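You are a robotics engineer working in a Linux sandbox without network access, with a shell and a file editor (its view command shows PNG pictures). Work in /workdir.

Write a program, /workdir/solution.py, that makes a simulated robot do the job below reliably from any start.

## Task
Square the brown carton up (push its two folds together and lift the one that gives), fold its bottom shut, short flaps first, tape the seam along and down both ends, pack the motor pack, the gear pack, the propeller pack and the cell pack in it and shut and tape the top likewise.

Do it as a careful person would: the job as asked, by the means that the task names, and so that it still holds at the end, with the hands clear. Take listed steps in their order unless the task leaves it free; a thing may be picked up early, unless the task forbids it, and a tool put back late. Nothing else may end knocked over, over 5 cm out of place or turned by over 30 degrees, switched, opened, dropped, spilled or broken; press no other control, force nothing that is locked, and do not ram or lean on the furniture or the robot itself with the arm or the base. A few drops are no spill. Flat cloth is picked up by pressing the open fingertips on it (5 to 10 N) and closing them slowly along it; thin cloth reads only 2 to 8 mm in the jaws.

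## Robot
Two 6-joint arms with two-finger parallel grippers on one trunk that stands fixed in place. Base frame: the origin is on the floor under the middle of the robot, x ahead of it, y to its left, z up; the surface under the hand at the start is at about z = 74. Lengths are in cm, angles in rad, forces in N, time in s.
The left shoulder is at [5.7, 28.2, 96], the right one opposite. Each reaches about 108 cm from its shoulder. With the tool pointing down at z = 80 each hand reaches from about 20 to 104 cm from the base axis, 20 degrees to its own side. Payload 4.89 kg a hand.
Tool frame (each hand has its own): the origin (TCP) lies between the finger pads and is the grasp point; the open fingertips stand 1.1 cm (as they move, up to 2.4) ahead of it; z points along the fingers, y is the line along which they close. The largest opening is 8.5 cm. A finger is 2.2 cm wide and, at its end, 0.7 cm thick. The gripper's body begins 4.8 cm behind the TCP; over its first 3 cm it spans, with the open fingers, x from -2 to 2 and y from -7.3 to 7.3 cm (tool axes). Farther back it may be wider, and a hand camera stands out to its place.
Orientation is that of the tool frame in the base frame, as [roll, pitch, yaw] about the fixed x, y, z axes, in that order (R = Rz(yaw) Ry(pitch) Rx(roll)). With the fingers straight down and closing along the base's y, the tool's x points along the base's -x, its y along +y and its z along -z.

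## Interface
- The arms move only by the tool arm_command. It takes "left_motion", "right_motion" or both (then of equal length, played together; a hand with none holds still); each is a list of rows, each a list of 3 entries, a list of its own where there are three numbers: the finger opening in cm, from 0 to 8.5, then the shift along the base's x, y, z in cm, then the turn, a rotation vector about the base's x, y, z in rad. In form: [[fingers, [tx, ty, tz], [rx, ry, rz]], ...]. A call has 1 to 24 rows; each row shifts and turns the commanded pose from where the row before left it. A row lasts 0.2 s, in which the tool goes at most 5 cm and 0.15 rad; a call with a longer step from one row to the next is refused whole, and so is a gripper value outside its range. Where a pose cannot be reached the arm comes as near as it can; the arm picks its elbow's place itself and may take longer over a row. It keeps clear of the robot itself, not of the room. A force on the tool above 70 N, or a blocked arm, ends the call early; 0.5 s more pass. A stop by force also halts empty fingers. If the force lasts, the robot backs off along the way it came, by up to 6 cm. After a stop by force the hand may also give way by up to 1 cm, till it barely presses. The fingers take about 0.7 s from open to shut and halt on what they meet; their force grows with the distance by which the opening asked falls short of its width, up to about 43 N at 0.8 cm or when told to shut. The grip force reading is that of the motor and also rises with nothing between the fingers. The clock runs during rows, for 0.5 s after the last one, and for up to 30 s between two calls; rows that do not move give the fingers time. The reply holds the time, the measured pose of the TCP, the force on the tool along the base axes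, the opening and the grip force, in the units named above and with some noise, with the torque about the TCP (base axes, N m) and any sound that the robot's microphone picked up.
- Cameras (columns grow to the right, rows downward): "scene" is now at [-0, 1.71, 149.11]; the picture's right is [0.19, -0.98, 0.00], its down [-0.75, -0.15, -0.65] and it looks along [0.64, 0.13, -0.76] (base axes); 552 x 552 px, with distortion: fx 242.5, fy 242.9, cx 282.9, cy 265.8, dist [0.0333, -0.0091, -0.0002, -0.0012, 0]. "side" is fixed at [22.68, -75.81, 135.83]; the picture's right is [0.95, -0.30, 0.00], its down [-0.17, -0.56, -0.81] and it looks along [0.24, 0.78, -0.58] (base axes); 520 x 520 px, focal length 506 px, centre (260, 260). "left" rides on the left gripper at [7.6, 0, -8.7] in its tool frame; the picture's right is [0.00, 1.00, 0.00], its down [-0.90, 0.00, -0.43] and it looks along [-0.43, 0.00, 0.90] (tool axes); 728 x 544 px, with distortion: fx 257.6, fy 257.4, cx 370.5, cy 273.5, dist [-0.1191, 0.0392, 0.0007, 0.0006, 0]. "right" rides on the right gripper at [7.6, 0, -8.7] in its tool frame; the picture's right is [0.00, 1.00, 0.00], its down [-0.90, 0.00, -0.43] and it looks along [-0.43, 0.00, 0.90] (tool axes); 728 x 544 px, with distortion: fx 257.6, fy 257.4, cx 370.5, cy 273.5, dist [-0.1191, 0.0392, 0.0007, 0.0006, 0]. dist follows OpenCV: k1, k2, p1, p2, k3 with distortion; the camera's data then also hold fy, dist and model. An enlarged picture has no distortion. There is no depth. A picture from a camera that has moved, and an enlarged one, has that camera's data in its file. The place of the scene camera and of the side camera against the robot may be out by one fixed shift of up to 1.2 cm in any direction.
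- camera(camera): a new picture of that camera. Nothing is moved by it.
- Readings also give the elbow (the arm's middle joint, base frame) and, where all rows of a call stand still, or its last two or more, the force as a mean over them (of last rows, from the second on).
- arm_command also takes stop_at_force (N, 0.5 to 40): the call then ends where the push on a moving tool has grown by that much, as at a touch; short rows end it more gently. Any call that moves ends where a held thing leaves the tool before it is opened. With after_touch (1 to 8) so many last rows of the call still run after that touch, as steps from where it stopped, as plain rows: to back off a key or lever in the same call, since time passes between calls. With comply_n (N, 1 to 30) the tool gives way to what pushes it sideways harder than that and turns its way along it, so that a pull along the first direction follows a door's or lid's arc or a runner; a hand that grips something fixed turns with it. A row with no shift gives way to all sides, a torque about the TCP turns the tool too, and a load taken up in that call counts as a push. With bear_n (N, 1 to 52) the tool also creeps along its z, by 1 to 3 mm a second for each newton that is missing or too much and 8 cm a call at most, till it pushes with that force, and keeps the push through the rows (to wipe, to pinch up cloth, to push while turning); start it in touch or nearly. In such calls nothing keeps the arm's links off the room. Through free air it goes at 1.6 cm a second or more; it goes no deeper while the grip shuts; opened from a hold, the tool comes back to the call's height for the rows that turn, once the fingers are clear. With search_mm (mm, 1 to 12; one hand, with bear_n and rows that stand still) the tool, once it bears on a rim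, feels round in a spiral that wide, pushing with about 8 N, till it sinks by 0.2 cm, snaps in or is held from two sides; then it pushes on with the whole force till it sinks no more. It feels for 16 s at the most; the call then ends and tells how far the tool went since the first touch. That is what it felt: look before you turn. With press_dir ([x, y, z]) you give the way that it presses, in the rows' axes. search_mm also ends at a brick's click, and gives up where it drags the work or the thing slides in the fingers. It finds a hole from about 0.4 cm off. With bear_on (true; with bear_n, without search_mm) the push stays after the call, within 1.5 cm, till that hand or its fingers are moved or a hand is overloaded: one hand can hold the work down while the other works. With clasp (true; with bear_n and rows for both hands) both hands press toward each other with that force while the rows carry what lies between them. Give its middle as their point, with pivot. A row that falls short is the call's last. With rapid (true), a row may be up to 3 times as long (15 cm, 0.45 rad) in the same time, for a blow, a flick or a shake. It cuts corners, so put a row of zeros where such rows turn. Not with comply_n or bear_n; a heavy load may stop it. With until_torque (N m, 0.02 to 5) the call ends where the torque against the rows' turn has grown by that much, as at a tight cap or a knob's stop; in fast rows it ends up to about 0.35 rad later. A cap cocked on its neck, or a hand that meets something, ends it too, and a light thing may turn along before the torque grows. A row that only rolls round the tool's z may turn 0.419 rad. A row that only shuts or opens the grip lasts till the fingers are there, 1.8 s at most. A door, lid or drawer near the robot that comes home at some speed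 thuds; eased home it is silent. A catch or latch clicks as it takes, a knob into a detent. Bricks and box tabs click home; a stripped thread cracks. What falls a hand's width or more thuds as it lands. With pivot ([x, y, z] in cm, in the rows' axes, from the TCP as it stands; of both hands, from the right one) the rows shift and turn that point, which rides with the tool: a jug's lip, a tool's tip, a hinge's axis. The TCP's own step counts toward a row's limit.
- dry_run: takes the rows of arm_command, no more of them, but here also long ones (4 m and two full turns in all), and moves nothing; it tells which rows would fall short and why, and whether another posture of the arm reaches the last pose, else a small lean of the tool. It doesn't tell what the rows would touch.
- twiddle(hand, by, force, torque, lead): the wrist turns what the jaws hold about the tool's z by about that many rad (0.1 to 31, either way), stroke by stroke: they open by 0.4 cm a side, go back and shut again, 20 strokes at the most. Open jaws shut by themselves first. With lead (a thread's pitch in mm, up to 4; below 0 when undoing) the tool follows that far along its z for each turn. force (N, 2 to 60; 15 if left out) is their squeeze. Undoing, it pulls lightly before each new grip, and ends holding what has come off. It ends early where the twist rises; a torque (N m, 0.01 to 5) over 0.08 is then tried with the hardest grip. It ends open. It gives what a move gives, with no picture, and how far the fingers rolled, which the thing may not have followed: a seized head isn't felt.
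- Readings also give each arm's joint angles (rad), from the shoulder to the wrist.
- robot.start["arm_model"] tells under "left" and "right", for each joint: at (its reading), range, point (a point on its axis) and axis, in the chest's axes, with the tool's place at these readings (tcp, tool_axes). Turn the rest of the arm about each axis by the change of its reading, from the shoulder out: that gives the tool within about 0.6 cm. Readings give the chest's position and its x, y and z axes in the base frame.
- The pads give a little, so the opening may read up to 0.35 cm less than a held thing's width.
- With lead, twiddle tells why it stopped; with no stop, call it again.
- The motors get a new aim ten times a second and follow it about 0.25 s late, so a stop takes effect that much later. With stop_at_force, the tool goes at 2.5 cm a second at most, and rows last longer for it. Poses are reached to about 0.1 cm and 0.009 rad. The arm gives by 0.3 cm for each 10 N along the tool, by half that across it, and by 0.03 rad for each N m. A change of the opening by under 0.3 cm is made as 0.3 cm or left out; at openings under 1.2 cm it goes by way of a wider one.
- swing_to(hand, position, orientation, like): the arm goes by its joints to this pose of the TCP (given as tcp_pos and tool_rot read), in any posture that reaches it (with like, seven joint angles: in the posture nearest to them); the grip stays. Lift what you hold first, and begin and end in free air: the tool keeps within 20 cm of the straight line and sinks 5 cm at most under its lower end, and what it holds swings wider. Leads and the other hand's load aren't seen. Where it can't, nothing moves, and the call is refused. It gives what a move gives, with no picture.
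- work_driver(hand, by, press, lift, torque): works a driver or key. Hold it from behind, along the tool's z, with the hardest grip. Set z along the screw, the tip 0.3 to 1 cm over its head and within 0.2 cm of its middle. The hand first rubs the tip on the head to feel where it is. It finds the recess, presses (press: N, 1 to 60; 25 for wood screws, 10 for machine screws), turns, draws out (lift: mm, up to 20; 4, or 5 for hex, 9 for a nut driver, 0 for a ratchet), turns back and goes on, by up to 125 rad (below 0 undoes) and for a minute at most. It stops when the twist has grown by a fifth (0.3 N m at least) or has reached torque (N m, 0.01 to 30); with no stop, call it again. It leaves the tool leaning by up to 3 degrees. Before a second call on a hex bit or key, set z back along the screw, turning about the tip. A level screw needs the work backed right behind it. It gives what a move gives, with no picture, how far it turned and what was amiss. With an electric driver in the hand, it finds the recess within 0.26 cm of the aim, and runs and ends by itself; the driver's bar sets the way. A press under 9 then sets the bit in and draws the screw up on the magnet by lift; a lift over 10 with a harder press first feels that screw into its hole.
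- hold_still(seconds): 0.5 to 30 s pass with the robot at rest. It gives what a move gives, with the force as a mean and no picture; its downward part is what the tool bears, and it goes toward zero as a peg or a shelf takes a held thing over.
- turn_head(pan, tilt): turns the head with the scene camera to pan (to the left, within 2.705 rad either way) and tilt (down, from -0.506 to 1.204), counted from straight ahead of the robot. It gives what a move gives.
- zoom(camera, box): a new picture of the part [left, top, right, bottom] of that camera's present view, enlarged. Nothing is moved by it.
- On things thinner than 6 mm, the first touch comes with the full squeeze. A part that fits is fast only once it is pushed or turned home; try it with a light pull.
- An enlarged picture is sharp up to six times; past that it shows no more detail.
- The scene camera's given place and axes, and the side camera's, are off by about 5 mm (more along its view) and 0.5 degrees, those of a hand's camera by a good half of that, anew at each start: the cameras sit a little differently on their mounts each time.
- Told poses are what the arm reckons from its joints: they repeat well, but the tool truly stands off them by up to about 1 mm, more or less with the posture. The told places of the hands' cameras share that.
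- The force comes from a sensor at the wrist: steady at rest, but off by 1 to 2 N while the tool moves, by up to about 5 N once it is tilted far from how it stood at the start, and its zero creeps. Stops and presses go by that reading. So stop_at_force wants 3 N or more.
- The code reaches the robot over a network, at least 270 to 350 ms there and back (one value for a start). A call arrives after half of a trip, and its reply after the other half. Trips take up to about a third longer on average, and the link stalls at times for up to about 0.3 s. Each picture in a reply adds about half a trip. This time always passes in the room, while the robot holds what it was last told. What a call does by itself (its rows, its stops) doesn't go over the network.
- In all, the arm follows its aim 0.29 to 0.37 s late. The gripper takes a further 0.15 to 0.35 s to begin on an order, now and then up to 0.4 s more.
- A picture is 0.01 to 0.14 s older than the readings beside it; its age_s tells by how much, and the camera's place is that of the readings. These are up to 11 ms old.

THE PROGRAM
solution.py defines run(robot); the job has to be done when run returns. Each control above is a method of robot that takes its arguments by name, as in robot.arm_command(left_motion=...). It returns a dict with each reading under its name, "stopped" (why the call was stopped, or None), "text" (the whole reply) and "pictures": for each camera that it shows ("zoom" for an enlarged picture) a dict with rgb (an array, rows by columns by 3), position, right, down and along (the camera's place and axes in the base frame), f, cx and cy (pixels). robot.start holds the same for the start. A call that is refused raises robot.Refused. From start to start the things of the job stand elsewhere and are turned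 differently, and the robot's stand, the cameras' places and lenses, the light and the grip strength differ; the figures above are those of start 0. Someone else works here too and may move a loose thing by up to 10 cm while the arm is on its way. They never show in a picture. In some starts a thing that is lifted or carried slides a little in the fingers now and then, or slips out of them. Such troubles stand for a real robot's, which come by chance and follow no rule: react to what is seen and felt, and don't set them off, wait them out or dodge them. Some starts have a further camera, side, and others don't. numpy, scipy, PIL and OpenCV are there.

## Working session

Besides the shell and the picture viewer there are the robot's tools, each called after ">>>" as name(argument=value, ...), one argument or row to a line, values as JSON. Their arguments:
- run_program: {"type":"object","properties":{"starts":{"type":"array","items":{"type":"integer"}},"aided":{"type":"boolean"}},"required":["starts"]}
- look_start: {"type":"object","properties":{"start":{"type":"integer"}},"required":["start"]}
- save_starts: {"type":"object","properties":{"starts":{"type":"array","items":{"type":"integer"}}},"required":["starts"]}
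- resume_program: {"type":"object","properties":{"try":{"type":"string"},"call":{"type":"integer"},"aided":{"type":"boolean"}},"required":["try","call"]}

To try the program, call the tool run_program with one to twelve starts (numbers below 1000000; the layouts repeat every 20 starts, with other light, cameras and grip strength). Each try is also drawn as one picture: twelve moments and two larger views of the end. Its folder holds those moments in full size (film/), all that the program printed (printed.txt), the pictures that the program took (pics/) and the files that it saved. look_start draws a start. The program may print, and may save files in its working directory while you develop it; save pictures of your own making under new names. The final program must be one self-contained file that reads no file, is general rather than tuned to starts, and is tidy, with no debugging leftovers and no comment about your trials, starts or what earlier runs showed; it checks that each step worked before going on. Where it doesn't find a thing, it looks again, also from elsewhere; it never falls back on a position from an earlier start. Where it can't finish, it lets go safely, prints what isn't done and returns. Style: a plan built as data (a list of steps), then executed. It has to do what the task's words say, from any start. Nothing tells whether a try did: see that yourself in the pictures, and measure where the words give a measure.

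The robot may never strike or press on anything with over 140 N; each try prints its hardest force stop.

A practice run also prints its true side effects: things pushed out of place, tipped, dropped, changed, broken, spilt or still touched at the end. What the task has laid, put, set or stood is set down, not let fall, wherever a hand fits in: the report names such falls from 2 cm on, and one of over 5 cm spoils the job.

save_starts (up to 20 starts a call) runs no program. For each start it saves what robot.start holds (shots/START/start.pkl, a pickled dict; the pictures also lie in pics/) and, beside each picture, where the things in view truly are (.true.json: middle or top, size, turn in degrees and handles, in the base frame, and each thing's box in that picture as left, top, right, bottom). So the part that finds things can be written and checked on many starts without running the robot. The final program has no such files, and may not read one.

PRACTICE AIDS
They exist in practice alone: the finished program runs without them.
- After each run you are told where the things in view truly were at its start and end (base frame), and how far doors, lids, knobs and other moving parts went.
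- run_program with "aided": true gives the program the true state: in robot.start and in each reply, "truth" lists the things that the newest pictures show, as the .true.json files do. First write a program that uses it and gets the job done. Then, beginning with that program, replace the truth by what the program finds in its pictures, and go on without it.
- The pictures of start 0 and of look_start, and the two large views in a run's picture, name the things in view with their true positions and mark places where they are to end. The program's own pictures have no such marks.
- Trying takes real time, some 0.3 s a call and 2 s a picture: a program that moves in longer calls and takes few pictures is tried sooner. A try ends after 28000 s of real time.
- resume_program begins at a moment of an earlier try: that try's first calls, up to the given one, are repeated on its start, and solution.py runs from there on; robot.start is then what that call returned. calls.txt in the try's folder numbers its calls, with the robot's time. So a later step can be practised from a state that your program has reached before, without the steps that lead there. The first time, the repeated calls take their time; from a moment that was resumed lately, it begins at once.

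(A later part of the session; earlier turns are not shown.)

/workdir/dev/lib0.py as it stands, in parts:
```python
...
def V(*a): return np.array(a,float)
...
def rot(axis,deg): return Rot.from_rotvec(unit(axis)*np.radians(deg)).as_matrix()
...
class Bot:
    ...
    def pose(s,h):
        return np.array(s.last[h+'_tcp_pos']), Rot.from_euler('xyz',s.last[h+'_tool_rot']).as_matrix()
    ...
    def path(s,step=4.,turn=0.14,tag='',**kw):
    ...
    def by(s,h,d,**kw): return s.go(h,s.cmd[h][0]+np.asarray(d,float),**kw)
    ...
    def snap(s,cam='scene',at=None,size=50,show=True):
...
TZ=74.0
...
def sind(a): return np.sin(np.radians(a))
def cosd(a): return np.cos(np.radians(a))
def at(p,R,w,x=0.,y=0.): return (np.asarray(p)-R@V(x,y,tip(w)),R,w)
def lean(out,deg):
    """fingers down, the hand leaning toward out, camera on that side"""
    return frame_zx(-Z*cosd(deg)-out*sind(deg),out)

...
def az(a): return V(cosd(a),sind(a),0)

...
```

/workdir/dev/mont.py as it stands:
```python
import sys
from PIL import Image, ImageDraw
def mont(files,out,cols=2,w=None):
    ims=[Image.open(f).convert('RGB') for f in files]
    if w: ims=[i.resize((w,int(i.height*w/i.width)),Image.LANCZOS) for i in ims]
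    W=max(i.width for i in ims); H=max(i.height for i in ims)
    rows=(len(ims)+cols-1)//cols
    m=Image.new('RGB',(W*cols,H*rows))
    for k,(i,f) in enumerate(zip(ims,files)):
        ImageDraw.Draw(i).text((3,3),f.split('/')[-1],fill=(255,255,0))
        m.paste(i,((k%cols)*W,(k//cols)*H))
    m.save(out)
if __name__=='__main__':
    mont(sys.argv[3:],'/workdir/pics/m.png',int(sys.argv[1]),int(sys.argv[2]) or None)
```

>>> resume_program(
  try="runs/020_start10",
  call=28,
  aided=true,
)

```text
start 10: the program ran to its end; ended at 81 s after 11 calls; force stops 2, the hardest at 89 N; side effects: none; picture: runs/021_start10/film.png
truly, at the start (base frame, cm): brown carton middle [52.4, -9.2, 74.2], turned -82.0 degrees; motor pack middle [52.7, 19.3, 75.9], turned 49.0 degrees; brown carton inside top [48.5, -9.7, 81.8], turned -82.0 degrees; gear pack middle [59.5, 13.4, 75.7], turned 49.0 degrees; propeller pack middle [60.6, 28.4, 75.6], turned 49.0 degrees; cell pack middle [67.4, 22.5, 76.0], turned 49.0 degrees; packing tray middle [60.0, 20.9, 74.7], turned -41.0 degrees; brown carton back wall middle [54.4, -24.1, 75.1], turned to 178.0 degrees (shut 90.0, open 0.0); brown carton back top flap middle [62.7, -22.9, 75.1], turned to 0.0 degrees (shut 90.0, open 0.0); brown carton back bottom flap middle [46.1, -25.2, 75.1], turned to 0.0 degrees (shut 90.0, open 0.0); brown carton front top flap middle [60.7, -8.1, 74.2], turned to 0.0 degrees (shut 90.0, open 0.0); brown carton left wall middle [52.0, -6.2, 74.8], turned to 2.0 degrees (shut 90.0, open 0.0); brown carton left top flap middle [59.9, -5.1, 74.8], turned to 0.0 degrees (shut 90.0, open 0.0); brown carton front bottom flap middle [44.1, -10.4, 74.2], turned to 0.0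 degrees (shut 90.0, open 0.0); brown carton left bottom flap middle [44.1, -7.3, 74.8], turned to 0.0 degrees (shut 90.0, open 0.0)
truly, at the end (base frame, cm): brown carton middle [50.1, -17.3, 87.5], turned -121.0 degrees; motor pack middle [52.7, 19.3, 75.9], turned 49.0 degrees; brown carton inside top [54.0, -19.1, 95.0], turned -121.0 degrees; gear pack middle [59.5, 13.4, 75.7], turned 49.0 degrees; propeller pack middle [60.6, 28.4, 75.6], turned 49.0 degrees; cell pack middle [67.4, 22.5, 76.0], turned 49.0 degrees; brown carton front bottom flap middle [46.7, -14.7, 94.7], turned to 4.7 degrees (shut 90.0, open 0.0); brown carton back bottom flap middle [57.6, -20.5, 102.7], turned to 4.5 degrees (shut 90.0, open 0.0); brown carton back wall middle [61.5, -23.3, 95.8], turned to 89.0 degrees (shut 90.0, open 0.0); brown carton left bottom flap middle [57.2, -12.6, 95.8], turned to 71.2 degrees (shut 90.0, open 0.0); brown carton right bottom flap middle [49.7, -24.6, 96.7], turned to 69.9 degrees (shut 90.0, open 0.0); brown carton left wall middle [61.4, -11.2, 91.0], turned to 91.0 degrees (shut 90.0, open 0.0); brown carton right wall middle [50.3, -29.4, 92.3], turned to 91.0 degrees (shut 90.0, open 0.0); brown carton back top flap middle [65.1, -26.0, 88.8], turned to 1.3 degrees (shut 90.0, open 0.0); brown carton front top flap middle [53.4, -19.8, 80.2], turned to -8.1 degrees (shut 90.0, open 0.0); brown carton left top flap middle [64.9, -13.8, 84.3], turned to -1.1 degrees (shut 90.0, open 0.0)
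truly, parts that move: brown carton back wall turns from 90 (shut) to 0 (open) degrees: 178 at the start, 89 to 178 on the way, 89 at the end; brown carton back top flap turns from 90 (shut) to 0 (open) degrees: 0 at the start, 0 to 1.3 on the way, 1.3 at the end; brown carton back bottom flap turns from 90 (shut) to 0 (open) degrees: 0 at the start, 0 to 7.6 on the way, 4.5 at the end; brown carton front top flap turns from 90 (shut) to 0 (open) degrees: 0 at the start, -8.4 to 0.6 on the way, -8.1 at the end; brown carton left wall turns from 90 (shut) to 0 (open) degrees: 2 at the start, 2 to 91 on the way, 91 at the end; brown carton left top flap turns from 90 (shut) to 0 (open) degrees: 0 at the start, -1.1 to 0 on the way, -1.1 at the end; brown carton front bottom flap turns from 90 (shut) to 0 (open) degrees: 0 at the start, 0 to 8.1 on the way, 4.7 at the end; brown carton left bottom flap turns from 90 (shut) to 0 (open) degrees: 0 at the start, 0 to 134.2 on the way, 71.2 at the end
   T brown[44.6, -10.9, 86.1] -130 90 bbf=0 btf=1 bw=92 fbf=0 lbf=72 ltf=-0 lw=88 rbf=70 rtf=-0 rw=88
None
69s  L[ 39.82  -9.86 105.09] F[-0.2  0.8  1.4] w8.5 R[ 60.76 -22.19 105.08] F[-0.8  0.5  0.6] w8.5
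74s  L[ 42.36 -12.52  95.79] F[-4.3  3.2  3.6] w8.6 ERR [-2.53  4.93  3.08] 0.05 R[ 58.56 -20.22  95.92] F[ 2.6 -1.9  2.7] w8.6 ERR [ 2.95 -5.47  3.21] 0.08 STOP row 17 (left hand): the force on the tool passed 
   T brown[44.5, -11.5, 86.1] -130 90 bbf=8 btf=1 bw=90 fbf=8 ftf=-0 lbf=72 lw=90 rbf=70 rtf=-0 rw=90
75s  L[ 42.32 -12.47  95.8 ] F[-2.9  2.4  1.6] w8.5 ERR [-2.59  5.01  3.94] 0.05 R[ 58.58 -20.21  95.94] F[ 0.9 -1.8  0.1] w8.5 ERR [ 2.99 -5.49  4.08] 0.08 STOP row 2 (left hand): the force on the tool changed 
   T brown[44.5, -11.5, 86.1] -130 90 bbf=7 btf=1 bw=90 fbf=8 ftf=-1 lbf=71 lw=90 rbf=70 rtf=-0 rw=90
78s  L[ 43.4  -15.04  95.2 ] F[-4.9  2.3  4.5] w8.6 ERR [-4.01  4.67  2.32] 0.54 STOP row 6 (left hand): the force on the tool passed i
79s  L[ 43.48 -14.99  95.18] F[-3.   3.7  2.8] w8.6 ERR [-3.93  4.72  3.5 ] 0.52 STOP row 4 (left hand): the force on the tool changed 
81s  R[ 59.96 -19.12 104.42] F[ 1.  -1.1  0. ] w8.5 ERR [ 1.42 -1.89  0.29] 0.06
   T brown[50.2, -17.3, 87.5] -121 57 bbf=5 btf=1 bw=89 fbf=5 ftf=-8 lbf=71 ltf=-1 lw=91 rbf=70 rw=91
```

```bash
cd /workdir/dev; cat > e15.py <<'EOF'
def run(robot):
    b=Bot(robot); b.quiet=True
    u=az(49.7); v=np.cross(Z,u); c=V(50.25,-16.1,0); hz=TZ+12.15+4.2; C=c+Z*hz
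    def fp(o,A,r=5.5):
        out=[]
        for a in A:
            t=np.interp(a,[70,90,135,160],[25,20,10,-15])
            d=-o*sind(a)+Z*cosd(a); n=o*cosd(a)+Z*sind(a)
            out.append(at(C+o*10.5+d*r+n*0.2,lean(o,t),0,1.1))
        return out
    def go(A,**k): return b.path(left=fp(u,A),right=fp(-u,A),step=1.5,**k)
    def back(a,tag):
        go(np.arange(a,45,-15)); print(tag,end=''); b.snap('scene',C,40)
    go([50,70,90,105,120,134]); robot.hold_still(seconds=15); back(134,'dwell')
    for i in range(4): go([70,90,105,120,134,120,105,90,70])
    go([90,105,120,134]); back(134,'repeat')
    go([70,90,105,120,134]); b.quiet=False; go([140,145],stop_at_force=6); b.quiet=True; b.snap('scene',C,40); back(140,'145')
EOF
cat lib0.py e15.py > ../solution.py
```

```text
(no output)
```

>>> resume_program(
  try="runs/020_start10",
  call=28,
  aided=true,
)

```text
start 10: the program ran to its end; ended at 112 s after 17 calls; force stops 0; side effects: none; picture: runs/022_start10/film.png
truly, at the start (base frame, cm): brown carton middle [52.4, -9.2, 74.2], turned -82.0 degrees; motor pack middle [52.7, 19.3, 75.9], turned 49.0 degrees; brown carton inside top [48.5, -9.7, 81.8], turned -82.0 degrees; gear pack middle [59.5, 13.4, 75.7], turned 49.0 degrees; propeller pack middle [60.6, 28.4, 75.6], turned 49.0 degrees; cell pack middle [67.4, 22.5, 76.0], turned 49.0 degrees; packing tray middle [60.0, 20.9, 74.7], turned -41.0 degrees; brown carton back wall middle [54.4, -24.1, 75.1], turned to 178.0 degrees (shut 90.0, open 0.0); brown carton back top flap middle [62.7, -22.9, 75.1], turned to 0.0 degrees (shut 90.0, open 0.0); brown carton back bottom flap middle [46.1, -25.2, 75.1], turned to 0.0 degrees (shut 90.0, open 0.0); brown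 carton front top flap middle [60.7, -8.1, 74.2], turned to 0.0 degrees (shut 90.0, open 0.0); brown carton left wall middle [52.0, -6.2, 74.8], turned to 2.0 degrees (shut 90.0, open 0.0); brown carton left top flap middle [59.9, -5.1, 74.8], turned to 0.0 degrees (shut 90.0, open 0.0); brown carton front bottom flap middle [44.1, -10.4, 74.2], turned to 0.0 degrees (shut 90.0, open 0.0); brown carton left bottom flap middle [44.1, -7.3, 74.8], turned to 0.0 degrees (shut 90.0, open 0.0)
truly, at the end (base frame, cm): brown carton middle [44.5, -10.8, 86.1], turned -130.0 degrees; motor pack middle [52.7, 19.3, 75.9], turned 49.0 degrees; brown carton inside top [50.4, -15.8, 90.1], turned -130.0 degrees; gear pack middle [59.5, 13.4, 75.7], turned 49.0 degrees; propeller pack middle [60.6, 28.4, 75.6], turned 49.0 degrees; cell pack middle [67.4, 22.5, 76.0], turned 49.0 degrees; brown carton right bottom flap middle [45.9, -21.4, 90.8], turned to 82.2 degrees (shut 90.0, open 0.0); brown carton left bottom flap middle [54.5, -10.6, 90.9], turned to 82.0 degrees (shut 90.0, open 0.0); brown carton back bottom flap middle [55.9, -21.2, 94.5], turned to -0.0 degrees (shut 90.0, open 0.0); brown carton front bottom flap middle [44.5, -10.8, 94.5], turned to 0.0 degrees (shut 90.0, open 0.0); brown carton right wall middle [43.3, -24.2, 86.1], turned to 87.4 degrees (shut 90.0, open 0.0); brown carton left wall middle [57.0, -7.8, 86.1], turned to 87.4 degrees (shut 90.0, open 0.0); brown carton back wall middle [55.9, -21.2, 86.1], turned to 92.6 degrees (shut 90.0, open 0.0); brown carton right top flap middle [43.3, -24.2, 78.2], turned to -0.0 degrees (shut 90.0, open 0.0); brown carton left top flap middle [57.0, -7.8, 78.2], turned to -0.0 degrees (shut 90.0, open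 0.0); brown carton back top flap middle [55.8, -21.1, 77.8], turned to 0.8 degrees (shut 90.0, open 0.0)
truly, parts that move: brown carton back wall turns from 90 (shut) to 0 (open) degrees: 178 at the start, 92.1 to 178 on the way, 92.6 at the end; brown carton back top flap turns from 90 (shut) to 0 (open) degrees: 0 at the start, 0 to 0.9 on the way, 0.8 at the end; brown carton back bottom flap turns from 90 (shut) to 0 (open) degrees: 0 at the start, 0 to 0 on the way, -0 at the end; brown carton front top flap turns from 90 (shut) to 0 (open) degrees: 0 at the start, 0 to 0.8 on the way, 0.8 at the end; brown carton left wall turns from 90 (shut) to 0 (open) degrees: 2 at the start, 2 to 87.9 on the way, 87.4 at the end; brown carton left top flap turns from 90 (shut) to 0 (open) degrees: 0 at the start, 0 to 0 on the way, -0 at the end; brown carton front bottom flap turns from 90 (shut) to 0 (open) degrees: 0 at the start, 0 to 0 on the way, 0 at the end; brown carton left bottom flap turns from 90 (shut) to 0 (open) degrees: 0 at the start, 0 to 142 on the way, 82 at the end
dwell   T brown[44.6, -10.9, 86.1] -130 90 bbf=0 btf=1 bw=92 fbf=0 lbf=78 ltf=-0 lw=88 rbf=78 rtf=-0 rw=88
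repeat   T brown[44.5, -10.9, 86.1] -130 90 bbf=-0 btf=1 bw=93 fbf=0 lbf=78 ltf=-0 lw=87 rbf=79 rtf=-0 rw=87
109s  L[ 54.12 -11.45  88.46] F[-0.7 -0.9  2.8] w0.0 R[ 46.33 -20.73  88.41] F[1.4 1.1 1.2] w0.0
   T brown[44.5, -10.9, 86.1] -130 90 bbf=-0 btf=1 bw=93 fbf=0 lbf=142 ltf=-0 lw=87 rbf=142 rtf=-0 rw=87
145   T brown[44.5, -10.8, 86.1] -130 90 bbf=-0 btf=1 bw=93 fbf=0 lbf=82 ltf=-0 lw=87 rbf=82 rtf=-0 rw=87
```

```bash
cd /workdir/dev; cat > e16.py <<'EOF'
def run(robot):
    b=Bot(robot)
    u=az(49.7); v=np.cross(Z,u); c=V(50.25,-16.1,0); hz=TZ+12.15+4.55; C=c+Z*hz
    def fp(o,a,t,du,r,w,yaw=0,lift=0.2,fin=0):
        d=-o*sind(a)+Z*cosd(a); n=o*cosd(a)+Z*sind(a); R=rot(Z,yaw)@lean(o,t)
        return at(C+o*7.5+u*du+d*r+n*lift,R,w,-1.1 if a+t<90 else 1.1,fin*np.sign(R[:,1]@u)*(w/2+0.3))
    hold=lambda z:at(C+v*3+Z*z,lean(v,12),8.5,1.1)
    b.path(left=[hold(14),hold(4)],right=[(c+Z*112-v*12-u*8,),fp(-v,0,40,0,12,8.5,0,3)],step=4)
    b.path(left=[hold(-0.3)],right=[fp(-v,-20,40,0,6,8.5)],step=1.5)
    b.snap('scene',C,40)
    b.path(right=[fp(-v,a,45,0,6,8.5) for a in (0,20,40,55)],step=0.8,stop_at_force=15)
    b.snap('scene',C,40)
    b.path(left=[hold(11),fp(v,0,40,-9,12,8.5,-27,3,-1)],step=3)
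    b.path(right=[fp(-v,70,45,0,5,8.5),fp(-v,85,45,0,4,8.5)],step=0.8,stop_at_force=15)
    b.path(right=[fp(-v,85,45,3,4,4),fp(-v,85,45,6.5,4,0)],step=0.5)
    b.path(right=[fp(-v,90,45,6.5,4,0,0,-0.5)],step=0.2,stop_at_force=5)
    b.snap('scene',C,40)
    b.path(left=[fp(v,a,40,-9,5.6,8.5,-27,0.2,-1) for a in (-20,0,20,45,65,82)],step=1)
    b.path(left=[fp(v,90,40,-9,5.6,8.5,-27,-0.5,-1)],step=0.2,stop_at_force=6)
    b.path(right=[fp(-v,90,30,6.5,0,0,0,12)])
    b.snap('scene',C,40)
    r=b.snap('right'); print(b.T.get('blue tape gun'))
EOF
cat lib0.py e16.py > ../solution.py
```

```text
(no output)
```

>>> resume_program(
  try="runs/020_start10",
  call=28,
  aided=true,
)

```text
start 10: the program ran to its end; ended at 99 s after 16 calls; force stops 0; side effects: none; picture: runs/023_start10/film.png
truly, at the start (base frame, cm): brown carton middle [52.4, -9.2, 74.2], turned -82.0 degrees; motor pack middle [52.7, 19.3, 75.9], turned 49.0 degrees; brown carton inside top [48.5, -9.7, 81.8], turned -82.0 degrees; gear pack middle [59.5, 13.4, 75.7], turned 49.0 degrees; propeller pack middle [60.6, 28.4, 75.6], turned 49.0 degrees; cell pack middle [67.4, 22.5, 76.0], turned 49.0 degrees; packing tray middle [60.0, 20.9, 74.7], turned -41.0 degrees; brown carton back wall middle [54.4, -24.1, 75.1], turned to 178.0 degrees (shut 90.0, open 0.0); brown carton back top flap middle [62.7, -22.9, 75.1], turned to 0.0 degrees (shut 90.0, open 0.0); brown carton back bottom flap middle [46.1, -25.2, 75.1], turned to 0.0 degrees (shut 90.0, open 0.0); brown carton front top flap middle [60.7, -8.1, 74.2], turned to 0.0 degrees (shut 90.0, open 0.0); brown carton left wall middle [52.0, -6.2, 74.8], turned to 2.0 degrees (shut 90.0, open 0.0); brown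 carton left top flap middle [59.9, -5.1, 74.8], turned to 0.0 degrees (shut 90.0, open 0.0); brown carton front bottom flap middle [44.1, -10.4, 74.2], turned to 0.0 degrees (shut 90.0, open 0.0); brown carton left bottom flap middle [44.1, -7.3, 74.8], turned to 0.0 degrees (shut 90.0, open 0.0)
truly, at the end (base frame, cm): brown carton middle [42.1, -10.7, 86.1], turned -120.0 degrees; motor pack middle [52.7, 19.3, 75.9], turned 49.0 degrees; brown carton inside top [48.8, -14.5, 90.1], turned -120.0 degrees; gear pack middle [59.5, 13.4, 75.7], turned 49.0 degrees; propeller pack middle [60.6, 28.4, 75.6], turned 49.0 degrees; cell pack middle [67.4, 22.5, 76.0], turned 49.0 degrees; brown carton right bottom flap middle [45.3, -20.9, 91.6], turned to 69.8 degrees (shut 90.0, open 0.0); brown carton back bottom flap middle [55.2, -18.7, 94.5], turned to 1.4 degrees (shut 90.0, open 0.0); brown carton right wall middle [43.4, -24.0, 86.1], turned to 88.2 degrees (shut 90.0, open 0.0); brown carton front bottom flap middle [42.2, -10.7, 94.5], turned to 1.1 degrees (shut 90.0, open 0.0); brown carton back wall middle [55.3, -18.7, 86.1], turned to 91.8 degrees (shut 90.0, open 0.0); brown carton left bottom flap middle [52.1, -8.5, 91.5], turned to 71.4 degrees (shut 90.0, open 0.0); brown carton right top flap middle [43.4, -24.0, 78.2], turned to -0.0 degrees (shut 90.0, open 0.0); brown carton left wall middle [54.0, -5.4, 86.1], turned to 88.2 degrees (shut 90.0, open 0.0); brown carton back top flap middle [55.2, -18.7, 77.8], turned to 1.2 degrees (shut 90.0, open 0.0); brown carton front top flap middle [42.1, -10.7, 77.8], turned to -1.4 degrees (shut 90.0, open 0.0)
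truly, parts that move: brown carton back wall turns from 90 (shut) to 0 (open) degrees: 178 at the start, 90.2 to 178 on the way, 91.8 at the end; brown carton back top flap turns from 90 (shut) to 0 (open) degrees: 0 at the start, 0 to 3.8 on the way, 1.2 at the end; brown carton back bottom flap turns from 90 (shut) to 0 (open) degrees: 0 at the start, 0 to 11.1 on the way, 1.4 at the end; brown carton front top flap turns from 90 (shut) to 0 (open) degrees: 0 at the start, -1.4 to 6.1 on the way, -1.4 at the end; brown carton left wall turns from 90 (shut) to 0 (open) degrees: 2 at the start, 2 to 89.8 on the way, 88.2 at the end; brown carton left top flap turns from 90 (shut) to 0 (open) degrees: 0 at the start, 0 to 0 on the way, -0 at the end; brown carton front bottom flap turns from 90 (shut) to 0 (open) degrees: 0 at the start, 0 to 9 on the way, 1.1 at the end; brown carton left bottom flap turns from 90 (shut) to 0 (open) degrees: 0 at the start, 0 to 93 on the way, 71.4 at the end
71s  L[ 48.59 -14.66  96.08] F[0.5 0.  0.9] w8.5 R[ 59.41 -23.77 102.74] F[-1.   0.9  0.8] w8.5
73s  L[ 48.57 -14.63  91.76] F[ 0.3 -1.   3.3] w8.5 R[ 58.83 -23.33  96.29] F[-0.1  0.6  1.4] w8.5
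   T brown[44.6, -10.9, 86.1] -130 90 bbf=0 btf=1 bw=92 fbf=0 ftf=1 lbf=90 ltf=-0 lw=88 rbf=90 rw=88
78s  R[ 52.36 -17.85  95.83] F[ 3.1 -3.6  2. ] w8.5
   T brown[40.5, -7.4, 86.1] -130 88 bbf=11 btf=-0 bw=93 fbf=9 ftf=6 lbf=93 ltf=-0 lw=87 rbf=93 rw=87
81s  L[ 40.01 -12.95 102.84] F[0.9 0.4 1.6] w8.5
84s  R[ 52.88 -18.24  92.72] F[-1.3  1.1  1. ] w8.5
87s  R[ 57.82 -13.92  93.67] F[-0.8  0.2  0.9] w0.0
90s  R[ 57.85 -13.93  92.72] F[-0.9  1.5  1.4] w0.0
   T brown[39.3, -6.4, 86.1] -130 90 bbf=1 btf=-0 bw=92 fbf=-0 ftf=1 lbf=72 ltf=-0 lw=88 rbf=82 rw=88
95s  L[ 46.46 -19.57  94.45] F[-22.9  10.9  26.5] w8.5 ERR [-0.73  0.53  1.29] 0.08
96s  L[ 46.38 -19.55  94.43] F[-6.6  1.8  4.6] w8.5 ERR [-0.87  0.61  2.75] 0.11 STOP row 4 (left hand): the force on the tool changed 
98s  R[ 61.26 -16.52 105.44] F[-1.1  0.7 -0.1] w0.0 ERR [ 0.9  -0.37  0.11] 0.02
   T brown[42.1, -10.7, 86.1] -120 90 bbf=1 btf=1 bw=92 fbf=1 ftf=-1 lbf=71 lw=88 rbf=70 rtf=-0 rw=88
   T brown[42.1, -10.7, 86.1] -120 90 bbf=1 btf=1 bw=92 fbf=1 ftf=-1 lbf=71 lw=88 rbf=70 rtf=-0 rw=88
None
```

```bash
cd /workdir; ls runs/023_start10/pics; python3 dev/mont.py 2 600 $(ls runs/023_start10/pics/*zoom.png | head -2); tail -18 runs/023_start10/calls.txt
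```

```text
041_zoom.json
041_zoom.png
045_scene.json
045_scene.png
046_zoom.json
046_zoom.png
049_zoom.json
049_zoom.png
056_zoom.json
056_zoom.png
061_zoom.json
061_zoom.png
062_right.json
062_right.png
27 63.7 s arm_command
28 64.0 s zoom
29 70.8 s arm_command
30 72.6 s arm_command
31 73.0 s camera
32 73.5 s zoom
33 78.1 s arm_command
34 78.5 s zoom
35 81.3 s arm_command
36 83.5 s arm_command
37 87.4 s arm_command
38 89.5 s arm_command
39 89.8 s zoom
40 94.7 s arm_command
41 96.3 s arm_command
42 98.0 s arm_command
43 98.3 s zoom
44 98.8 s camera
```

View /workdir/pics/m.png

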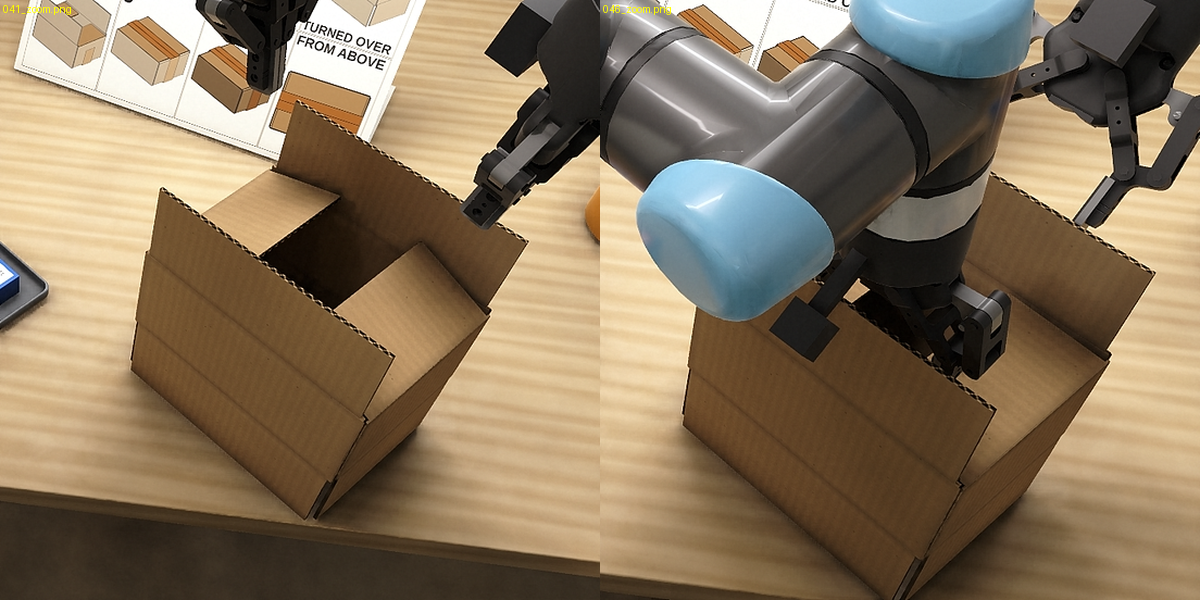

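```bash
cd /workdir/dev; cat > e17.py <<'EOF'
def run(robot):
    b=Bot(robot); b.quiet=True
    u=az(49.7); v=np.cross(Z,u); c=V(50.25,-16.1,0); hz=TZ+12.15+4.2; C=c+Z*hz
    def sp(o,A,r=6.3):
        out=[]
        for a in A:
            t=np.interp(a,[70,90,135,160],[25,20,10,6])
            d=-o*sind(a)+Z*cosd(a); n=o*cosd(a)+Z*sind(a)
            out.append(at(C+o*10.5+d*r+n*0.2,lean(o,t),0,1.1))
        return out
    def go(A,**k): return b.path(left=sp(u,A),right=sp(-u,A),step=1.5,**k)
    go([50,70,90,105,120,134]); b.quiet=False; go([145,152,160],stop_at_force=8); b.quiet=True; b.snap('scene',C,40)
    go([145,130,115,100,85,60]); b.path(left=[(b.cmd['left'][0]+Z*12+u*3,)],right=[(b.cmd['right'][0]+Z*12-u*3,)]); b.snap('scene',C,40)
    C=C+Z*0.35
    def fp(o,a,t,du,r,w,yaw=0,lift=0.2,fin=0):
        d=-o*sind(a)+Z*cosd(a); n=o*cosd(a)+Z*sind(a); R=rot(Z,yaw)@lean(o,t)
        return at(C+o*7.5+u*du+d*r+n*lift,R,w,-1.1 if a+t<90 else 1.1,fin*np.sign(R[:,1]@u)*(w/2+0.3))
    b.path(left=[(c+Z*112+v*12+u*8,),fp(v,0,35,0,14,8.5,0,3)],right=[(c+Z*112-v*12-u*8,),fp(-v,0,35,0,14,8.5,0,3)],step=4)
    for a in (-12,5,12,20,35,50,70,88):
        st=b.path(left=[fp(v,a,35,0,5,8.5)],right=[fp(-v,a,35,0,5,8.5)],step=1,**({'stop_at_force':15} if a>0 else {}))
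        r=robot.hold_still(seconds=0.6); print(a,st,[np.round([np.dot(r[h+'_wrist_force'],k) for k in(u,v,Z)],1) for h in H],end='')
        b.snap('scene',C,40)
        if st: break
EOF
cat lib0.py e17.py > ../solution.py
```

```text
(no output)
```

>>> resume_program(
  try="runs/020_start10",
  call=28,
  aided=true,
)

```text
start 10: the program ran to its end; ended at 110 s after 32 calls; force stops 0; side effects: kit carton back bottom is still touched; kit carton front bottom is still touched; picture: runs/024_start10/film.png
truly, at the start (base frame, cm): brown carton middle [52.4, -9.2, 74.2], turned -82.0 degrees; motor pack middle [52.7, 19.3, 75.9], turned 49.0 degrees; brown carton inside top [48.5, -9.7, 81.8], turned -82.0 degrees; gear pack middle [59.5, 13.4, 75.7], turned 49.0 degrees; propeller pack middle [60.6, 28.4, 75.6], turned 49.0 degrees; cell pack middle [67.4, 22.5, 76.0], turned 49.0 degrees; packing tray middle [60.0, 20.9, 74.7], turned -41.0 degrees; brown carton back wall middle [54.4, -24.1, 75.1], turned to 178.0 degrees (shut 90.0, open 0.0); brown carton back top flap middle [62.7, -22.9, 75.1], turned to 0.0 degrees (shut 90.0, open 0.0); brown carton back bottom flap middle [46.1, -25.2, 75.1], turned to 0.0 degrees (shut 90.0, open 0.0); brown carton front top flap middle [60.7, -8.1, 74.2], turned to 0.0 degrees (shut 90.0, open 0.0); brown carton left wall middle [52.0, -6.2, 74.8], turned to 2.0 degrees (shut 90.0, open 0.0); brown carton left top flap middle [59.9, -5.1, 74.8], turned to 0.0 degrees (shut 90.0, open 0.0); brown carton front bottom flap middle [44.1, -10.4, 74.2], turned to 0.0 degrees (shut 90.0, open 0.0); brown carton left bottom flap middle [44.1, -7.3, 74.8], turned to 0.0 degrees (shut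 90.0, open 0.0)
truly, at the end (base frame, cm): brown carton middle [44.4, -10.8, 86.1], turned -130.0 degrees; motor pack middle [52.7, 19.3, 75.9], turned 49.0 degrees; brown carton inside top [50.3, -15.7, 90.1], turned -130.0 degrees; gear pack middle [59.5, 13.4, 75.7], turned 49.0 degrees; propeller pack middle [60.6, 28.4, 75.6], turned 49.0 degrees; cell pack middle [67.4, 22.5, 76.0], turned 49.0 degrees; brown carton back bottom flap middle [52.8, -18.7, 90.9], turned to 87.2 degrees (shut 90.0, open 0.0); brown carton front bottom flap middle [47.3, -13.2, 91.0], turned to 86.1 degrees (shut 90.0, open 0.0); brown carton left bottom flap middle [54.4, -10.6, 90.3], turned to 89.6 degrees (shut 90.0, open 0.0); brown carton right bottom flap middle [45.8, -21.3, 90.3], turned to 89.6 degrees (shut 90.0, open 0.0); brown carton back wall middle [55.8, -21.1, 86.1], turned to 92.6 degrees (shut 90.0, open 0.0); brown carton left wall middle [57.0, -7.8, 86.1], turned to 87.4 degrees (shut 90.0, open 0.0); brown carton right wall middle [43.2, -24.1, 86.1], turned to 87.4 degrees (shut 90.0, open 0.0); brown carton back top flap middle [55.7, -21.1, 77.8], turned to 0.2 degrees (shut 90.0, open 0.0); brown carton front top flap middle [44.5, -10.8, 77.8], turned to 1.5 degrees (shut 90.0, open 0.0); brown carton left top flap middle [57.0, -7.8, 78.2], turned to -0.0 degrees (shut 90.0, open 0.0)
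truly, parts that move: brown carton back wall turns from 90 (shut) to 0 (open) degrees: 178 at the start, 92.1 to 178 on the way, 92.6 at the end; brown carton back top flap turns from 90 (shut) to 0 (open) degrees: 0 at the start, 0 to 0.8 on the way, 0.2 at the end; brown carton back bottom flap turns from 90 (shut) to 0 (open) degrees: 0 at the start, 0 to 87.2 on the way, 87.2 at the end; brown carton front top flap turns from 90 (shut) to 0 (open) degrees: 0 at the start, 0 to 1.6 on the way, 1.5 at the end; brown carton left wall turns from 90 (shut) to 0 (open) degrees: 2 at the start, 2 to 87.9 on the way, 87.4 at the end; brown carton left top flap turns from 90 (shut) to 0 (open) degrees: 0 at the start, 0 to 0 on the way, -0 at the end; brown carton front bottom flap turns from 90 (shut) to 0 (open) degrees: 0 at the start, 0 to 86.1 on the way, 86.1 at the end; brown carton left bottom flap turns from 90 (shut) to 0 (open) degrees: 0 at the start, 0 to 158.3 on the way, 89.6 at the end
70s  L[ 55.02 -10.53  86.96] F[-1.2 -1.8  0.7] w0.0 R[ 45.6  -21.64  86.95] F[0.1 2.2 0.3] w0.0
   T brown[44.6, -10.9, 86.1] -130 90 bbf=0 btf=1 bw=93 fbf=0 lbf=158 ltf=-0 lw=87 rbf=157 rtf=-0 rw=87
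   T brown[44.6, -10.9, 86.1] -130 90 bbf=0 btf=1 bw=93 fbf=0 lbf=92 ltf=-0 lw=87 rbf=92 rtf=-0 rw=87
-12 None [array([0.2, 0.2, 1.6]), array([0.1, 1.6, 0.9])]   T brown[44.6, -10.9, 86.1] -130 90 bbf=0 btf=1 bw=93 fbf=0 ftf=1 lbf=92 ltf=-0 lw=87 rbf=92 rw=87
5 None [array([0.8, 4.3, 0.5]), array([ 0.1, -2.6,  0. ])]   T brown[44.6, -10.9, 86.3] -130 90 bbf=6 btf=1 bw=93 fbf=6 ftf=1 lbf=89 ltf=-0 lw=87 rbf=88 rw=87
12 None [array([0.5, 7.5, 1.4]), array([-0.2, -6.7, -0.4])]   T brown[44.6, -10.9, 86.2] -130 90 bbf=12 btf=1 bw=92 fbf=12 ftf=1 lbf=88 ltf=-0 lw=88 rbf=88 rw=88
20 None [array([0.6, 8.4, 0.8]), array([-0.3, -6.6,  0.3])]   T brown[44.5, -10.9, 86.2] -130 90 bbf=19 btf=1 bw=92 fbf=21 ftf=1 lbf=88 ltf=-0 lw=88 rbf=88 rw=88
35 None [array([0.3, 8.5, 1.7]), array([ 0.5, -7.1,  0.7])]   T brown[44.5, -10.9, 86.1] -130 90 bbf=33 btf=1 bw=92 fbf=36 ftf=1 lbf=88 ltf=-0 lw=88 rbf=88 rw=88
50 None [array([-0.3,  7.3,  3.5]), array([-0.2, -6.3,  2.5])]   T brown[44.5, -10.8, 86.1] -130 90 bbf=49 btf=1 bw=92 fbf=50 ftf=1 lbf=89 ltf=-0 lw=88 rbf=89 rw=88
70 None [array([0.2, 5.5, 4.8]), array([ 0.4, -3.4,  3.8])]   T brown[44.4, -10.8, 86.1] -130 90 bbf=69 btf=0 bw=93 fbf=70 ftf=2 lbf=89 ltf=-0 lw=87 rbf=89 rw=87
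88 None [array([0.7, 4.1, 5.5]), array([ 0.2, -2.1,  5.5])]   T brown[44.4, -10.8, 86.1] -130 90 bbf=87 btf=0 bw=93 fbf=86 ftf=2 lbf=90 ltf=-0 lw=87 rbf=90 rw=87
```

```bash
cd /workdir/dev; cat > e18.py <<'EOF'
def run(robot):
    b=Bot(robot)
    u=az(49.7); v=np.cross(Z,u); c=V(50.25,-16.1,0); hz=TZ+12.15+4.55; C=c+Z*hz
    def fp(o,a,t,du,r,w,yaw=0,lift=0.2,fin=0,x=None):
        d=-o*sind(a)+Z*cosd(a); n=o*cosd(a)+Z*sind(a); R=rot(Z,yaw)@lean(o,t)
        return at(C+o*7.5+u*du+d*r+n*lift,R,w,(-1.1 if a+t<90 else 1.1) if x is None else x,fin*np.sign(R[:,1]@u)*(w/2+0.3))
    hold=lambda z:at(C+v*3+Z*z,lean(v,12),8.5,1.1)
    t=25
    b.path(right=[fp(-v,0,t,0,9,8.5,0,3,x=0),fp(-v,0,t,0,8.6,8.5,x=0)],step=2)
    b.path(right=[fp(-v,0,t,0,6.8,8.5,x=0)],step=0.2,stop_at_force=10)
    r0=(b.pose('right')[0]-fp(-v,0,t,0,0,8.5,x=0)[0])[2]; print('r0',r0)
    b.path(right=[fp(-v,a,t,0,r0-0.35,8.5,x=0) for a in (0,6,12)],step=0.4)
    b.snap('scene',C,40)
    b.path(right=[fp(-v,a,tt,0,r0-d,8.5,x=0) for a,d,tt in ((20,.3,27),(30,.25,30),(40,.2,35),(50,.1,40))],step=0.6)
    b.snap('scene',C,40)
    b.path(left=[hold(11),fp(v,0,40,-9,12,8.5,-27,3,-1)],step=3)
    b.path(right=[fp(-v,55,45,0,6,8.5),fp(-v,70,45,0,4.5,8.5),fp(-v,85,45,0,4,8.5)],step=0.8)
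    b.snap('scene',C,40)
    b.path(right=[fp(-v,85,45,3,4,4),fp(-v,85,45,6.5,4,0)],step=0.5)
    b.path(right=[fp(-v,90,45,6.5,4,0,0,-1.5)],step=0.2,stop_at_force=18)
    b.snap('scene',C,40)
    b.path(left=[fp(v,a,40,-9,6.3,8.5,-27,0.2,-1) for a in (-20,0,20)],step=1)
    b.snap('scene',C,40)
EOF
cat lib0.py e18.py > ../solution.py
```

```text
(no output)
```

>>> resume_program(
  try="runs/023_start10",
  call=30,
  aided=true,
)

```text
start 10: the program ran to its end; ended at 101 s after 16 calls; force stops 0; side effects: kit carton back bottom is still touched; kit carton front bottom is still touched; picture: runs/025_start10/film.png
truly, at the start (base frame, cm): brown carton middle [52.4, -9.2, 74.2], turned -82.0 degrees; motor pack middle [52.7, 19.3, 75.9], turned 49.0 degrees; brown carton inside top [48.5, -9.7, 81.8], turned -82.0 degrees; gear pack middle [59.5, 13.4, 75.7], turned 49.0 degrees; propeller pack middle [60.6, 28.4, 75.6], turned 49.0 degrees; cell pack middle [67.4, 22.5, 76.0], turned 49.0 degrees; packing tray middle [60.0, 20.9, 74.7], turned -41.0 degrees; brown carton back wall middle [54.4, -24.1, 75.1], turned to 178.0 degrees (shut 90.0, open 0.0); brown carton back top flap middle [62.7, -22.9, 75.1], turned to 0.0 degrees (shut 90.0, open 0.0); brown carton back bottom flap middle [46.1, -25.2, 75.1], turned to 0.0 degrees (shut 90.0, open 0.0); brown carton front top flap middle [60.7, -8.1, 74.2], turned to 0.0 degrees (shut 90.0, open 0.0); brown carton left wall middle [52.0, -6.2, 74.8], turned to 2.0 degrees (shut 90.0, open 0.0); brown carton left top flap middle [59.9, -5.1, 74.8], turned to 0.0 degrees (shut 90.0, open 0.0); brown carton front bottom flap middle [44.1, -10.4, 74.2], turned to 0.0 degrees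 (shut 90.0, open 0.0); brown carton left bottom flap middle [44.1, -7.3, 74.8], turned to 0.0 degrees (shut 90.0, open 0.0)
truly, at the end (base frame, cm): brown carton middle [49.2, -11.9, 86.1], turned -115.0 degrees; motor pack middle [52.7, 19.3, 75.9], turned 49.0 degrees; brown carton inside top [56.1, -15.1, 90.1], turned -115.0 degrees; gear pack middle [59.5, 13.4, 75.7], turned 49.0 degrees; propeller pack middle [60.6, 28.4, 75.6], turned 49.0 degrees; cell pack middle [67.4, 22.5, 76.0], turned 49.0 degrees; brown carton back bottom flap middle [59.4, -17.4, 90.8], turned to 88.2 degrees (shut 90.0, open 0.0); brown carton left bottom flap middle [58.8, -9.2, 90.4], turned to 89.5 degrees (shut 90.0, open 0.0); brown carton front bottom flap middle [49.7, -12.1, 94.5], turned to 7.7 degrees (shut 90.0, open 0.0); brown carton right bottom flap middle [53.2, -21.7, 90.3], turned to 89.7 degrees (shut 90.0, open 0.0); brown carton back wall middle [62.8, -19.0, 86.1], turned to 92.6 degrees (shut 90.0, open 0.0); brown carton left wall middle [60.6, -5.8, 86.1], turned to 87.4 degrees (shut 90.0, open 0.0); brown carton right wall middle [51.4, -25.1, 86.1], turned to 87.4 degrees (shut 90.0, open 0.0); brown carton back top flap middle [62.7, -19.0, 77.8], turned to 2.4 degrees (shut 90.0, open 0.0); brown carton left top flap middle [60.6, -5.8, 78.2], turned to -0.0 degrees (shut 90.0, open 0.0); brown carton front top flap middle [49.2, -11.9, 77.8], turned to 0.1 degrees (shut 90.0, open 0.0)
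truly, parts that move: brown carton back wall turns from 90 (shut) to 0 (open) degrees: 178 at the start, 92.1 to 178 on the way, 92.6 at the end; brown carton back top flap turns from 90 (shut) to 0 (open) degrees: 0 at the start, -0.5 to 5.8 on the way, 2.4 at the end; brown carton back bottom flap turns from 90 (shut) to 0 (open) degrees: 0 at the start, -0.2 to 88.9 on the way, 88.2 at the end; brown carton front top flap turns from 90 (shut) to 0 (open) degrees: 0 at the start, 0 to 3.1 on the way, 0.1 at the end; brown carton left wall turns from 90 (shut) to 0 (open) degrees: 2 at the start, 2 to 87.9 on the way, 87.4 at the end; brown carton left top flap turns from 90 (shut) to 0 (open) degrees: 0 at the start, 0 to 0 on the way, -0 at the end; brown carton front bottom flap turns from 90 (shut) to 0 (open) degrees: 0 at the start, 0 to 7.7 on the way, 7.7 at the end; brown carton left bottom flap turns from 90 (shut) to 0 (open) degrees: 0 at the start, 0 to 90.1 on the way, 89.5 at the end
75s  R[ 56.5  -21.26 100.25] F[-0.7 -0.6  0.7] w8.5
77s  R[ 56.57 -21.28  99.33] F[-0.1  0.4  2.4] w8.5 ERR [0.12 0.08 0.91] 0.01 STOP row 8 (right hand): the force on the tool changed
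r0 7.712158171763548
79s  R[ 55.35 -20.42  99.21] F[ 2.2 -1.   8.5] w8.6 ERR [ 0.07 -0.06  0.35] 0.00
   T brown[44.5, -10.8, 86.1] -130 90 bbf=10 btf=0 bw=92 fbf=0 ftf=2 lbf=89 ltf=-0 lw=88 rbf=89 rw=88
83s  R[ 52.1  -17.73  96.6 ] F[1.9 0.3 4.2] w8.6
   T brown[44.4, -10.7, 86.1] -130 90 bbf=49 btf=-0 bw=93 fbf=0 ftf=3 lbf=89 ltf=-0 lw=87 rbf=89 rw=87
86s  L[ 40.06 -12.96 102.76] F[0.8 1.  1.2] w8.5
89s  R[ 52.78 -18.33  92.92] F[-2.1  2.4  7.3] w8.5
   T brown[44.8, -11.1, 86.1] -130 90 bbf=84 btf=6 bw=93 fbf=0 lbf=89 ltf=-0 lw=87 rbf=90 rtf=-0 rw=87
93s  R[ 57.73 -14.09  93.81] F[-2.2 -1.1  5. ] w0.0
96s  R[ 57.79 -14.13  93.43] F[-0.8  1.2  4.3] w0.0 ERR [-0.03 -0.13  1.76] 0.01 STOP row 8 (right hand): the force on the tool changed
   T brown[47.3, -8.5, 86.1] -130 90 bbf=89 btf=2 bw=92 fbf=0 ftf=0 lbf=90 ltf=-0 lw=88 rbf=90 rw=88
    (left the tool) stopped in row 11 (r
101s  L[ 43.91 -16.23  96.82] F[-2.9  0.8  2.5] w8.6
   T brown[49.2, -11.9, 86.1] -115 90 bbf=88 btf=2 bw=93 fbf=8 ftf=0 lbf=90 ltf=-0 lw=87 rbf=90 rw=87
```

```bash
cd /workdir/dev; cat > e19.py <<'EOF'
def run(robot):
    b=Bot(robot)
    u=az(49.7); v=np.cross(Z,u); c=V(50.25,-16.1,0); hz=TZ+12.15+4.55; C=c+Z*hz
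    def fp(o,a,t,du,r,w,yaw=0,lift=0.2,fin=0,x=None):
        d=-o*sind(a)+Z*cosd(a); n=o*cosd(a)+Z*sind(a); R=rot(Z,yaw)@lean(o,t)
        return at(C+o*7.5+u*du+d*r+n*lift,R,w,(-1.1 if a+t<90 else 1.1) if x is None else x,fin*np.sign(R[:,1]@u)*(w/2+0.3))
    hold=lambda z:at(C+v*3+Z*z,lean(v,12),8.5,1.1)
    r0=7.71
    def fold(o,du,w,yaw,fin,rend):
        first=[fp(o,a,t,du,r0-d,w,yaw,0.2,fin,0) for a,d,t in ((0,-1,25),(0,0,25),(0,.35,25),(6,.35,25),(12,.35,25),(20,.3,27),(30,.25,30),(40,.2,35),(50,.1,40))]
        then=[fp(o,a,t,du,r,w,yaw,0.2,fin) for a,r,t in ((55,6.2,42),(70,(6.2+rend)/2,42),(85,rend,42),(90,rend,42))]
        return first,then
    f,t=fold(-v,6,4,0,0,4.5)
    b.path(right=[fp(-v,0,25,6,10,4,0,3,x=0),f[0]],step=2)
    b.path(right=f[1:],step=0.6)
    b.path(left=[hold(11),fp(v,0,25,-9,12,7,-30,0.2,-1,0)],step=3)
    b.path(right=t,step=0.8)
    b.by('right',V(0,0,-0.4))
    b.snap('scene',C,40)
    f,t=fold(v,-9,7,-30,-1,5.6)
    b.path(left=f[:1],step=2)
    b.path(left=f[1:]+t,step=0.7)
    b.by('left',V(0,0,-0.4))
    b.snap('scene',C,40)
    b.path(right=[fp(-v,90,30,6,0,4,0,12)])
    b.snap('scene',C,40)
    b.go('right',V(62,-52,100),lean(-X,0),5)
    r=b.snap('right'); print(b.T.get('blue tape gun'))
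    print(b.T['brown carton'] if 'brown carton' in b.T else b.T.keys())
EOF
cat lib0.py e19.py > ../solution.py
```

```text
(no output)
```

>>> resume_program(
  try="runs/023_start10",
  call=30,
  aided=true,
)

```text
start 10: the program ran to its end; ended at 103 s after 15 calls; force stops 0; side effects: kit carton back bottom is still touched; kit carton front bottom is still touched; picture: runs/026_start10/film.png
truly, at the start (base frame, cm): brown carton middle [52.4, -9.2, 74.2], turned -82.0 degrees; motor pack middle [52.7, 19.3, 75.9], turned 49.0 degrees; brown carton inside top [48.5, -9.7, 81.8], turned -82.0 degrees; gear pack middle [59.5, 13.4, 75.7], turned 49.0 degrees; propeller pack middle [60.6, 28.4, 75.6], turned 49.0 degrees; cell pack middle [67.4, 22.5, 76.0], turned 49.0 degrees; packing tray middle [60.0, 20.9, 74.7], turned -41.0 degrees; brown carton back wall middle [54.4, -24.1, 75.1], turned to 178.0 degrees (shut 90.0, open 0.0); brown carton back top flap middle [62.7, -22.9, 75.1], turned to 0.0 degrees (shut 90.0, open 0.0); brown carton back bottom flap middle [46.1, -25.2, 75.1], turned to 0.0 degrees (shut 90.0, open 0.0); brown carton front top flap middle [60.7, -8.1, 74.2], turned to 0.0 degrees (shut 90.0, open 0.0); brown carton left wall middle [52.0, -6.2, 74.8], turned to 2.0 degrees (shut 90.0, open 0.0); brown carton left top flap middle [59.9, -5.1, 74.8], turned to 0.0 degrees (shut 90.0, open 0.0); brown carton front bottom flap middle [44.1, -10.4, 74.2], turned to 0.0 degrees (shut 90.0, open 0.0); brown carton left bottom flap middle [44.1, -7.3, 74.8], turned to 0.0 degrees (shut 90.0, open 0.0)
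truly, at the end (base frame, cm): brown carton middle [45.1, -11.5, 86.1], turned -129.0 degrees; motor pack middle [52.7, 19.3, 75.9], turned 49.0 degrees; brown carton inside top [51.0, -16.3, 90.1], turned -129.0 degrees; gear pack middle [59.5, 13.4, 75.7], turned 49.0 degrees; propeller pack middle [60.6, 28.4, 75.6], turned 49.0 degrees; cell pack middle [67.4, 22.5, 76.0], turned 49.0 degrees; brown carton right bottom flap middle [46.6, -22.0, 90.3], turned to 90.0 degrees (shut 90.0, open 0.0); brown carton front bottom flap middle [48.1, -13.9, 90.7], turned to 89.6 degrees (shut 90.0, open 0.0); brown carton back bottom flap middle [53.6, -19.3, 90.7], turned to 90.3 degrees (shut 90.0, open 0.0); brown carton right wall middle [44.1, -24.9, 86.1], turned to 87.4 degrees (shut 90.0, open 0.0); brown carton back wall middle [56.6, -21.7, 86.1], turned to 92.6 degrees (shut 90.0, open 0.0); brown carton left bottom flap middle [55.1, -11.2, 90.3], turned to 90.0 degrees (shut 90.0, open 0.0); brown carton right top flap middle [44.1, -24.8, 78.1], turned to -0.0 degrees (shut 90.0, open 0.0); brown carton front top flap middle [45.2, -11.6, 77.8], turned to 1.9 degrees (shut 90.0, open 0.0); brown carton left wall middle [57.6, -8.3, 86.1], turned to 87.4 degrees (shut 90.0, open 0.0); brown carton back top flap middle [56.3, -21.5, 77.8], turned to 5.7 degrees (shut 90.0, open 0.0)
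truly, parts that move: brown carton back wall turns from 90 (shut) to 0 (open) degrees: 178 at the start, 92.1 to 178 on the way, 92.6 at the end; brown carton back top flap turns from 90 (shut) to 0 (open) degrees: 0 at the start, -0.3 to 7.5 on the way, 5.7 at the end; brown carton back bottom flap turns from 90 (shut) to 0 (open) degrees: 0 at the start, 0 to 90.3 on the way, 90.3 at the end; brown carton front top flap turns from 90 (shut) to 0 (open) degrees: 0 at the start, 0 to 2.6 on the way, 1.9 at the end; brown carton left wall turns from 90 (shut) to 0 (open) degrees: 2 at the start, 2 to 87.9 on the way, 87.4 at the end; brown carton left top flap turns from 90 (shut) to 0 (open) degrees: 0 at the start, 0 to 0 on the way, -0 at the end; brown carton front bottom flap turns from 90 (shut) to 0 (open) degrees: 0 at the start, 0 to 89.6 on the way, 89.6 at the end; brown carton left bottom flap turns from 90 (shut) to 0 (open) degrees: 0 at the start, 0 to 90.2 on the way, 90 at the end
75s  R[ 60.76 -17.06 101.49] F[-0.4  0.3 -0.4] w4.0
80s  R[ 56.67 -13.58  97.59] F[0.8 0.6 5.4] w4.0
82s  L[ 41.91 -16.06 104.1 ] F[0.3 0.6 0.6] w7.0
85s  R[ 56.91 -13.78  93.42] F[-3.3  1.6  6.3] w4.0
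86s  R[ 56.96 -13.82  93.22] F[-2.3  0.7 10.5] w4.0 ERR [0.03 0.08 0.33] 0.01
   T brown[45.3, -11.4, 86.1] -130 90 bbf=90 btf=8 bw=93 fbf=0 ftf=0 lbf=90 ltf=-0 lw=87 rbf=90 rw=87
88s  L[ 41.87 -16.05 100.8 ] F[0.1 0.3 0.7] w7.0
94s  L[ 46.47 -20.34  93.  ] F[ 1.3 -1.7  6.7] w7.1
95s  L[ 46.47 -20.33  92.75] F[ 1.4 -1.9  9.7] w7.1 ERR [-0.01 -0.09  0.35] 0.01
   T brown[45.2, -11.5, 86.1] -129 90 bbf=90 btf=6 bw=93 fbf=89 lbf=90 ltf=-0 lw=87 rbf=90 rtf=-0 rw=87
97s  R[ 60.03 -16.48 105.21] F[-1.3  0.4 -0.4] w4.0
   T brown[45.1, -11.5, 86.1] -129 90 bbf=90 btf=6 bw=93 fbf=89 ftf=2 lbf=90 lw=87 rbf=90 rtf=-0 rw=87
102s  R[ 61.96 -51.94  99.98] F[-0.3  0.5 -0.3] w5.0
   T brown[45.1, -11.5, 86.1] -129 90 bbf=90 btf=6 bw=93 fbf=90 ftf=2 lbf=90 lw=87 rbf=90 rtf=-0 rw=87
None
{'name': 'brown carton', 'centre': [45.1, -11.5, 86.1], 'size': [21.0, 9.1, 0.4], 'yaw': -129.0, 'tilt': 90, 'foot_top_z': [81.6, 90.7]}
```

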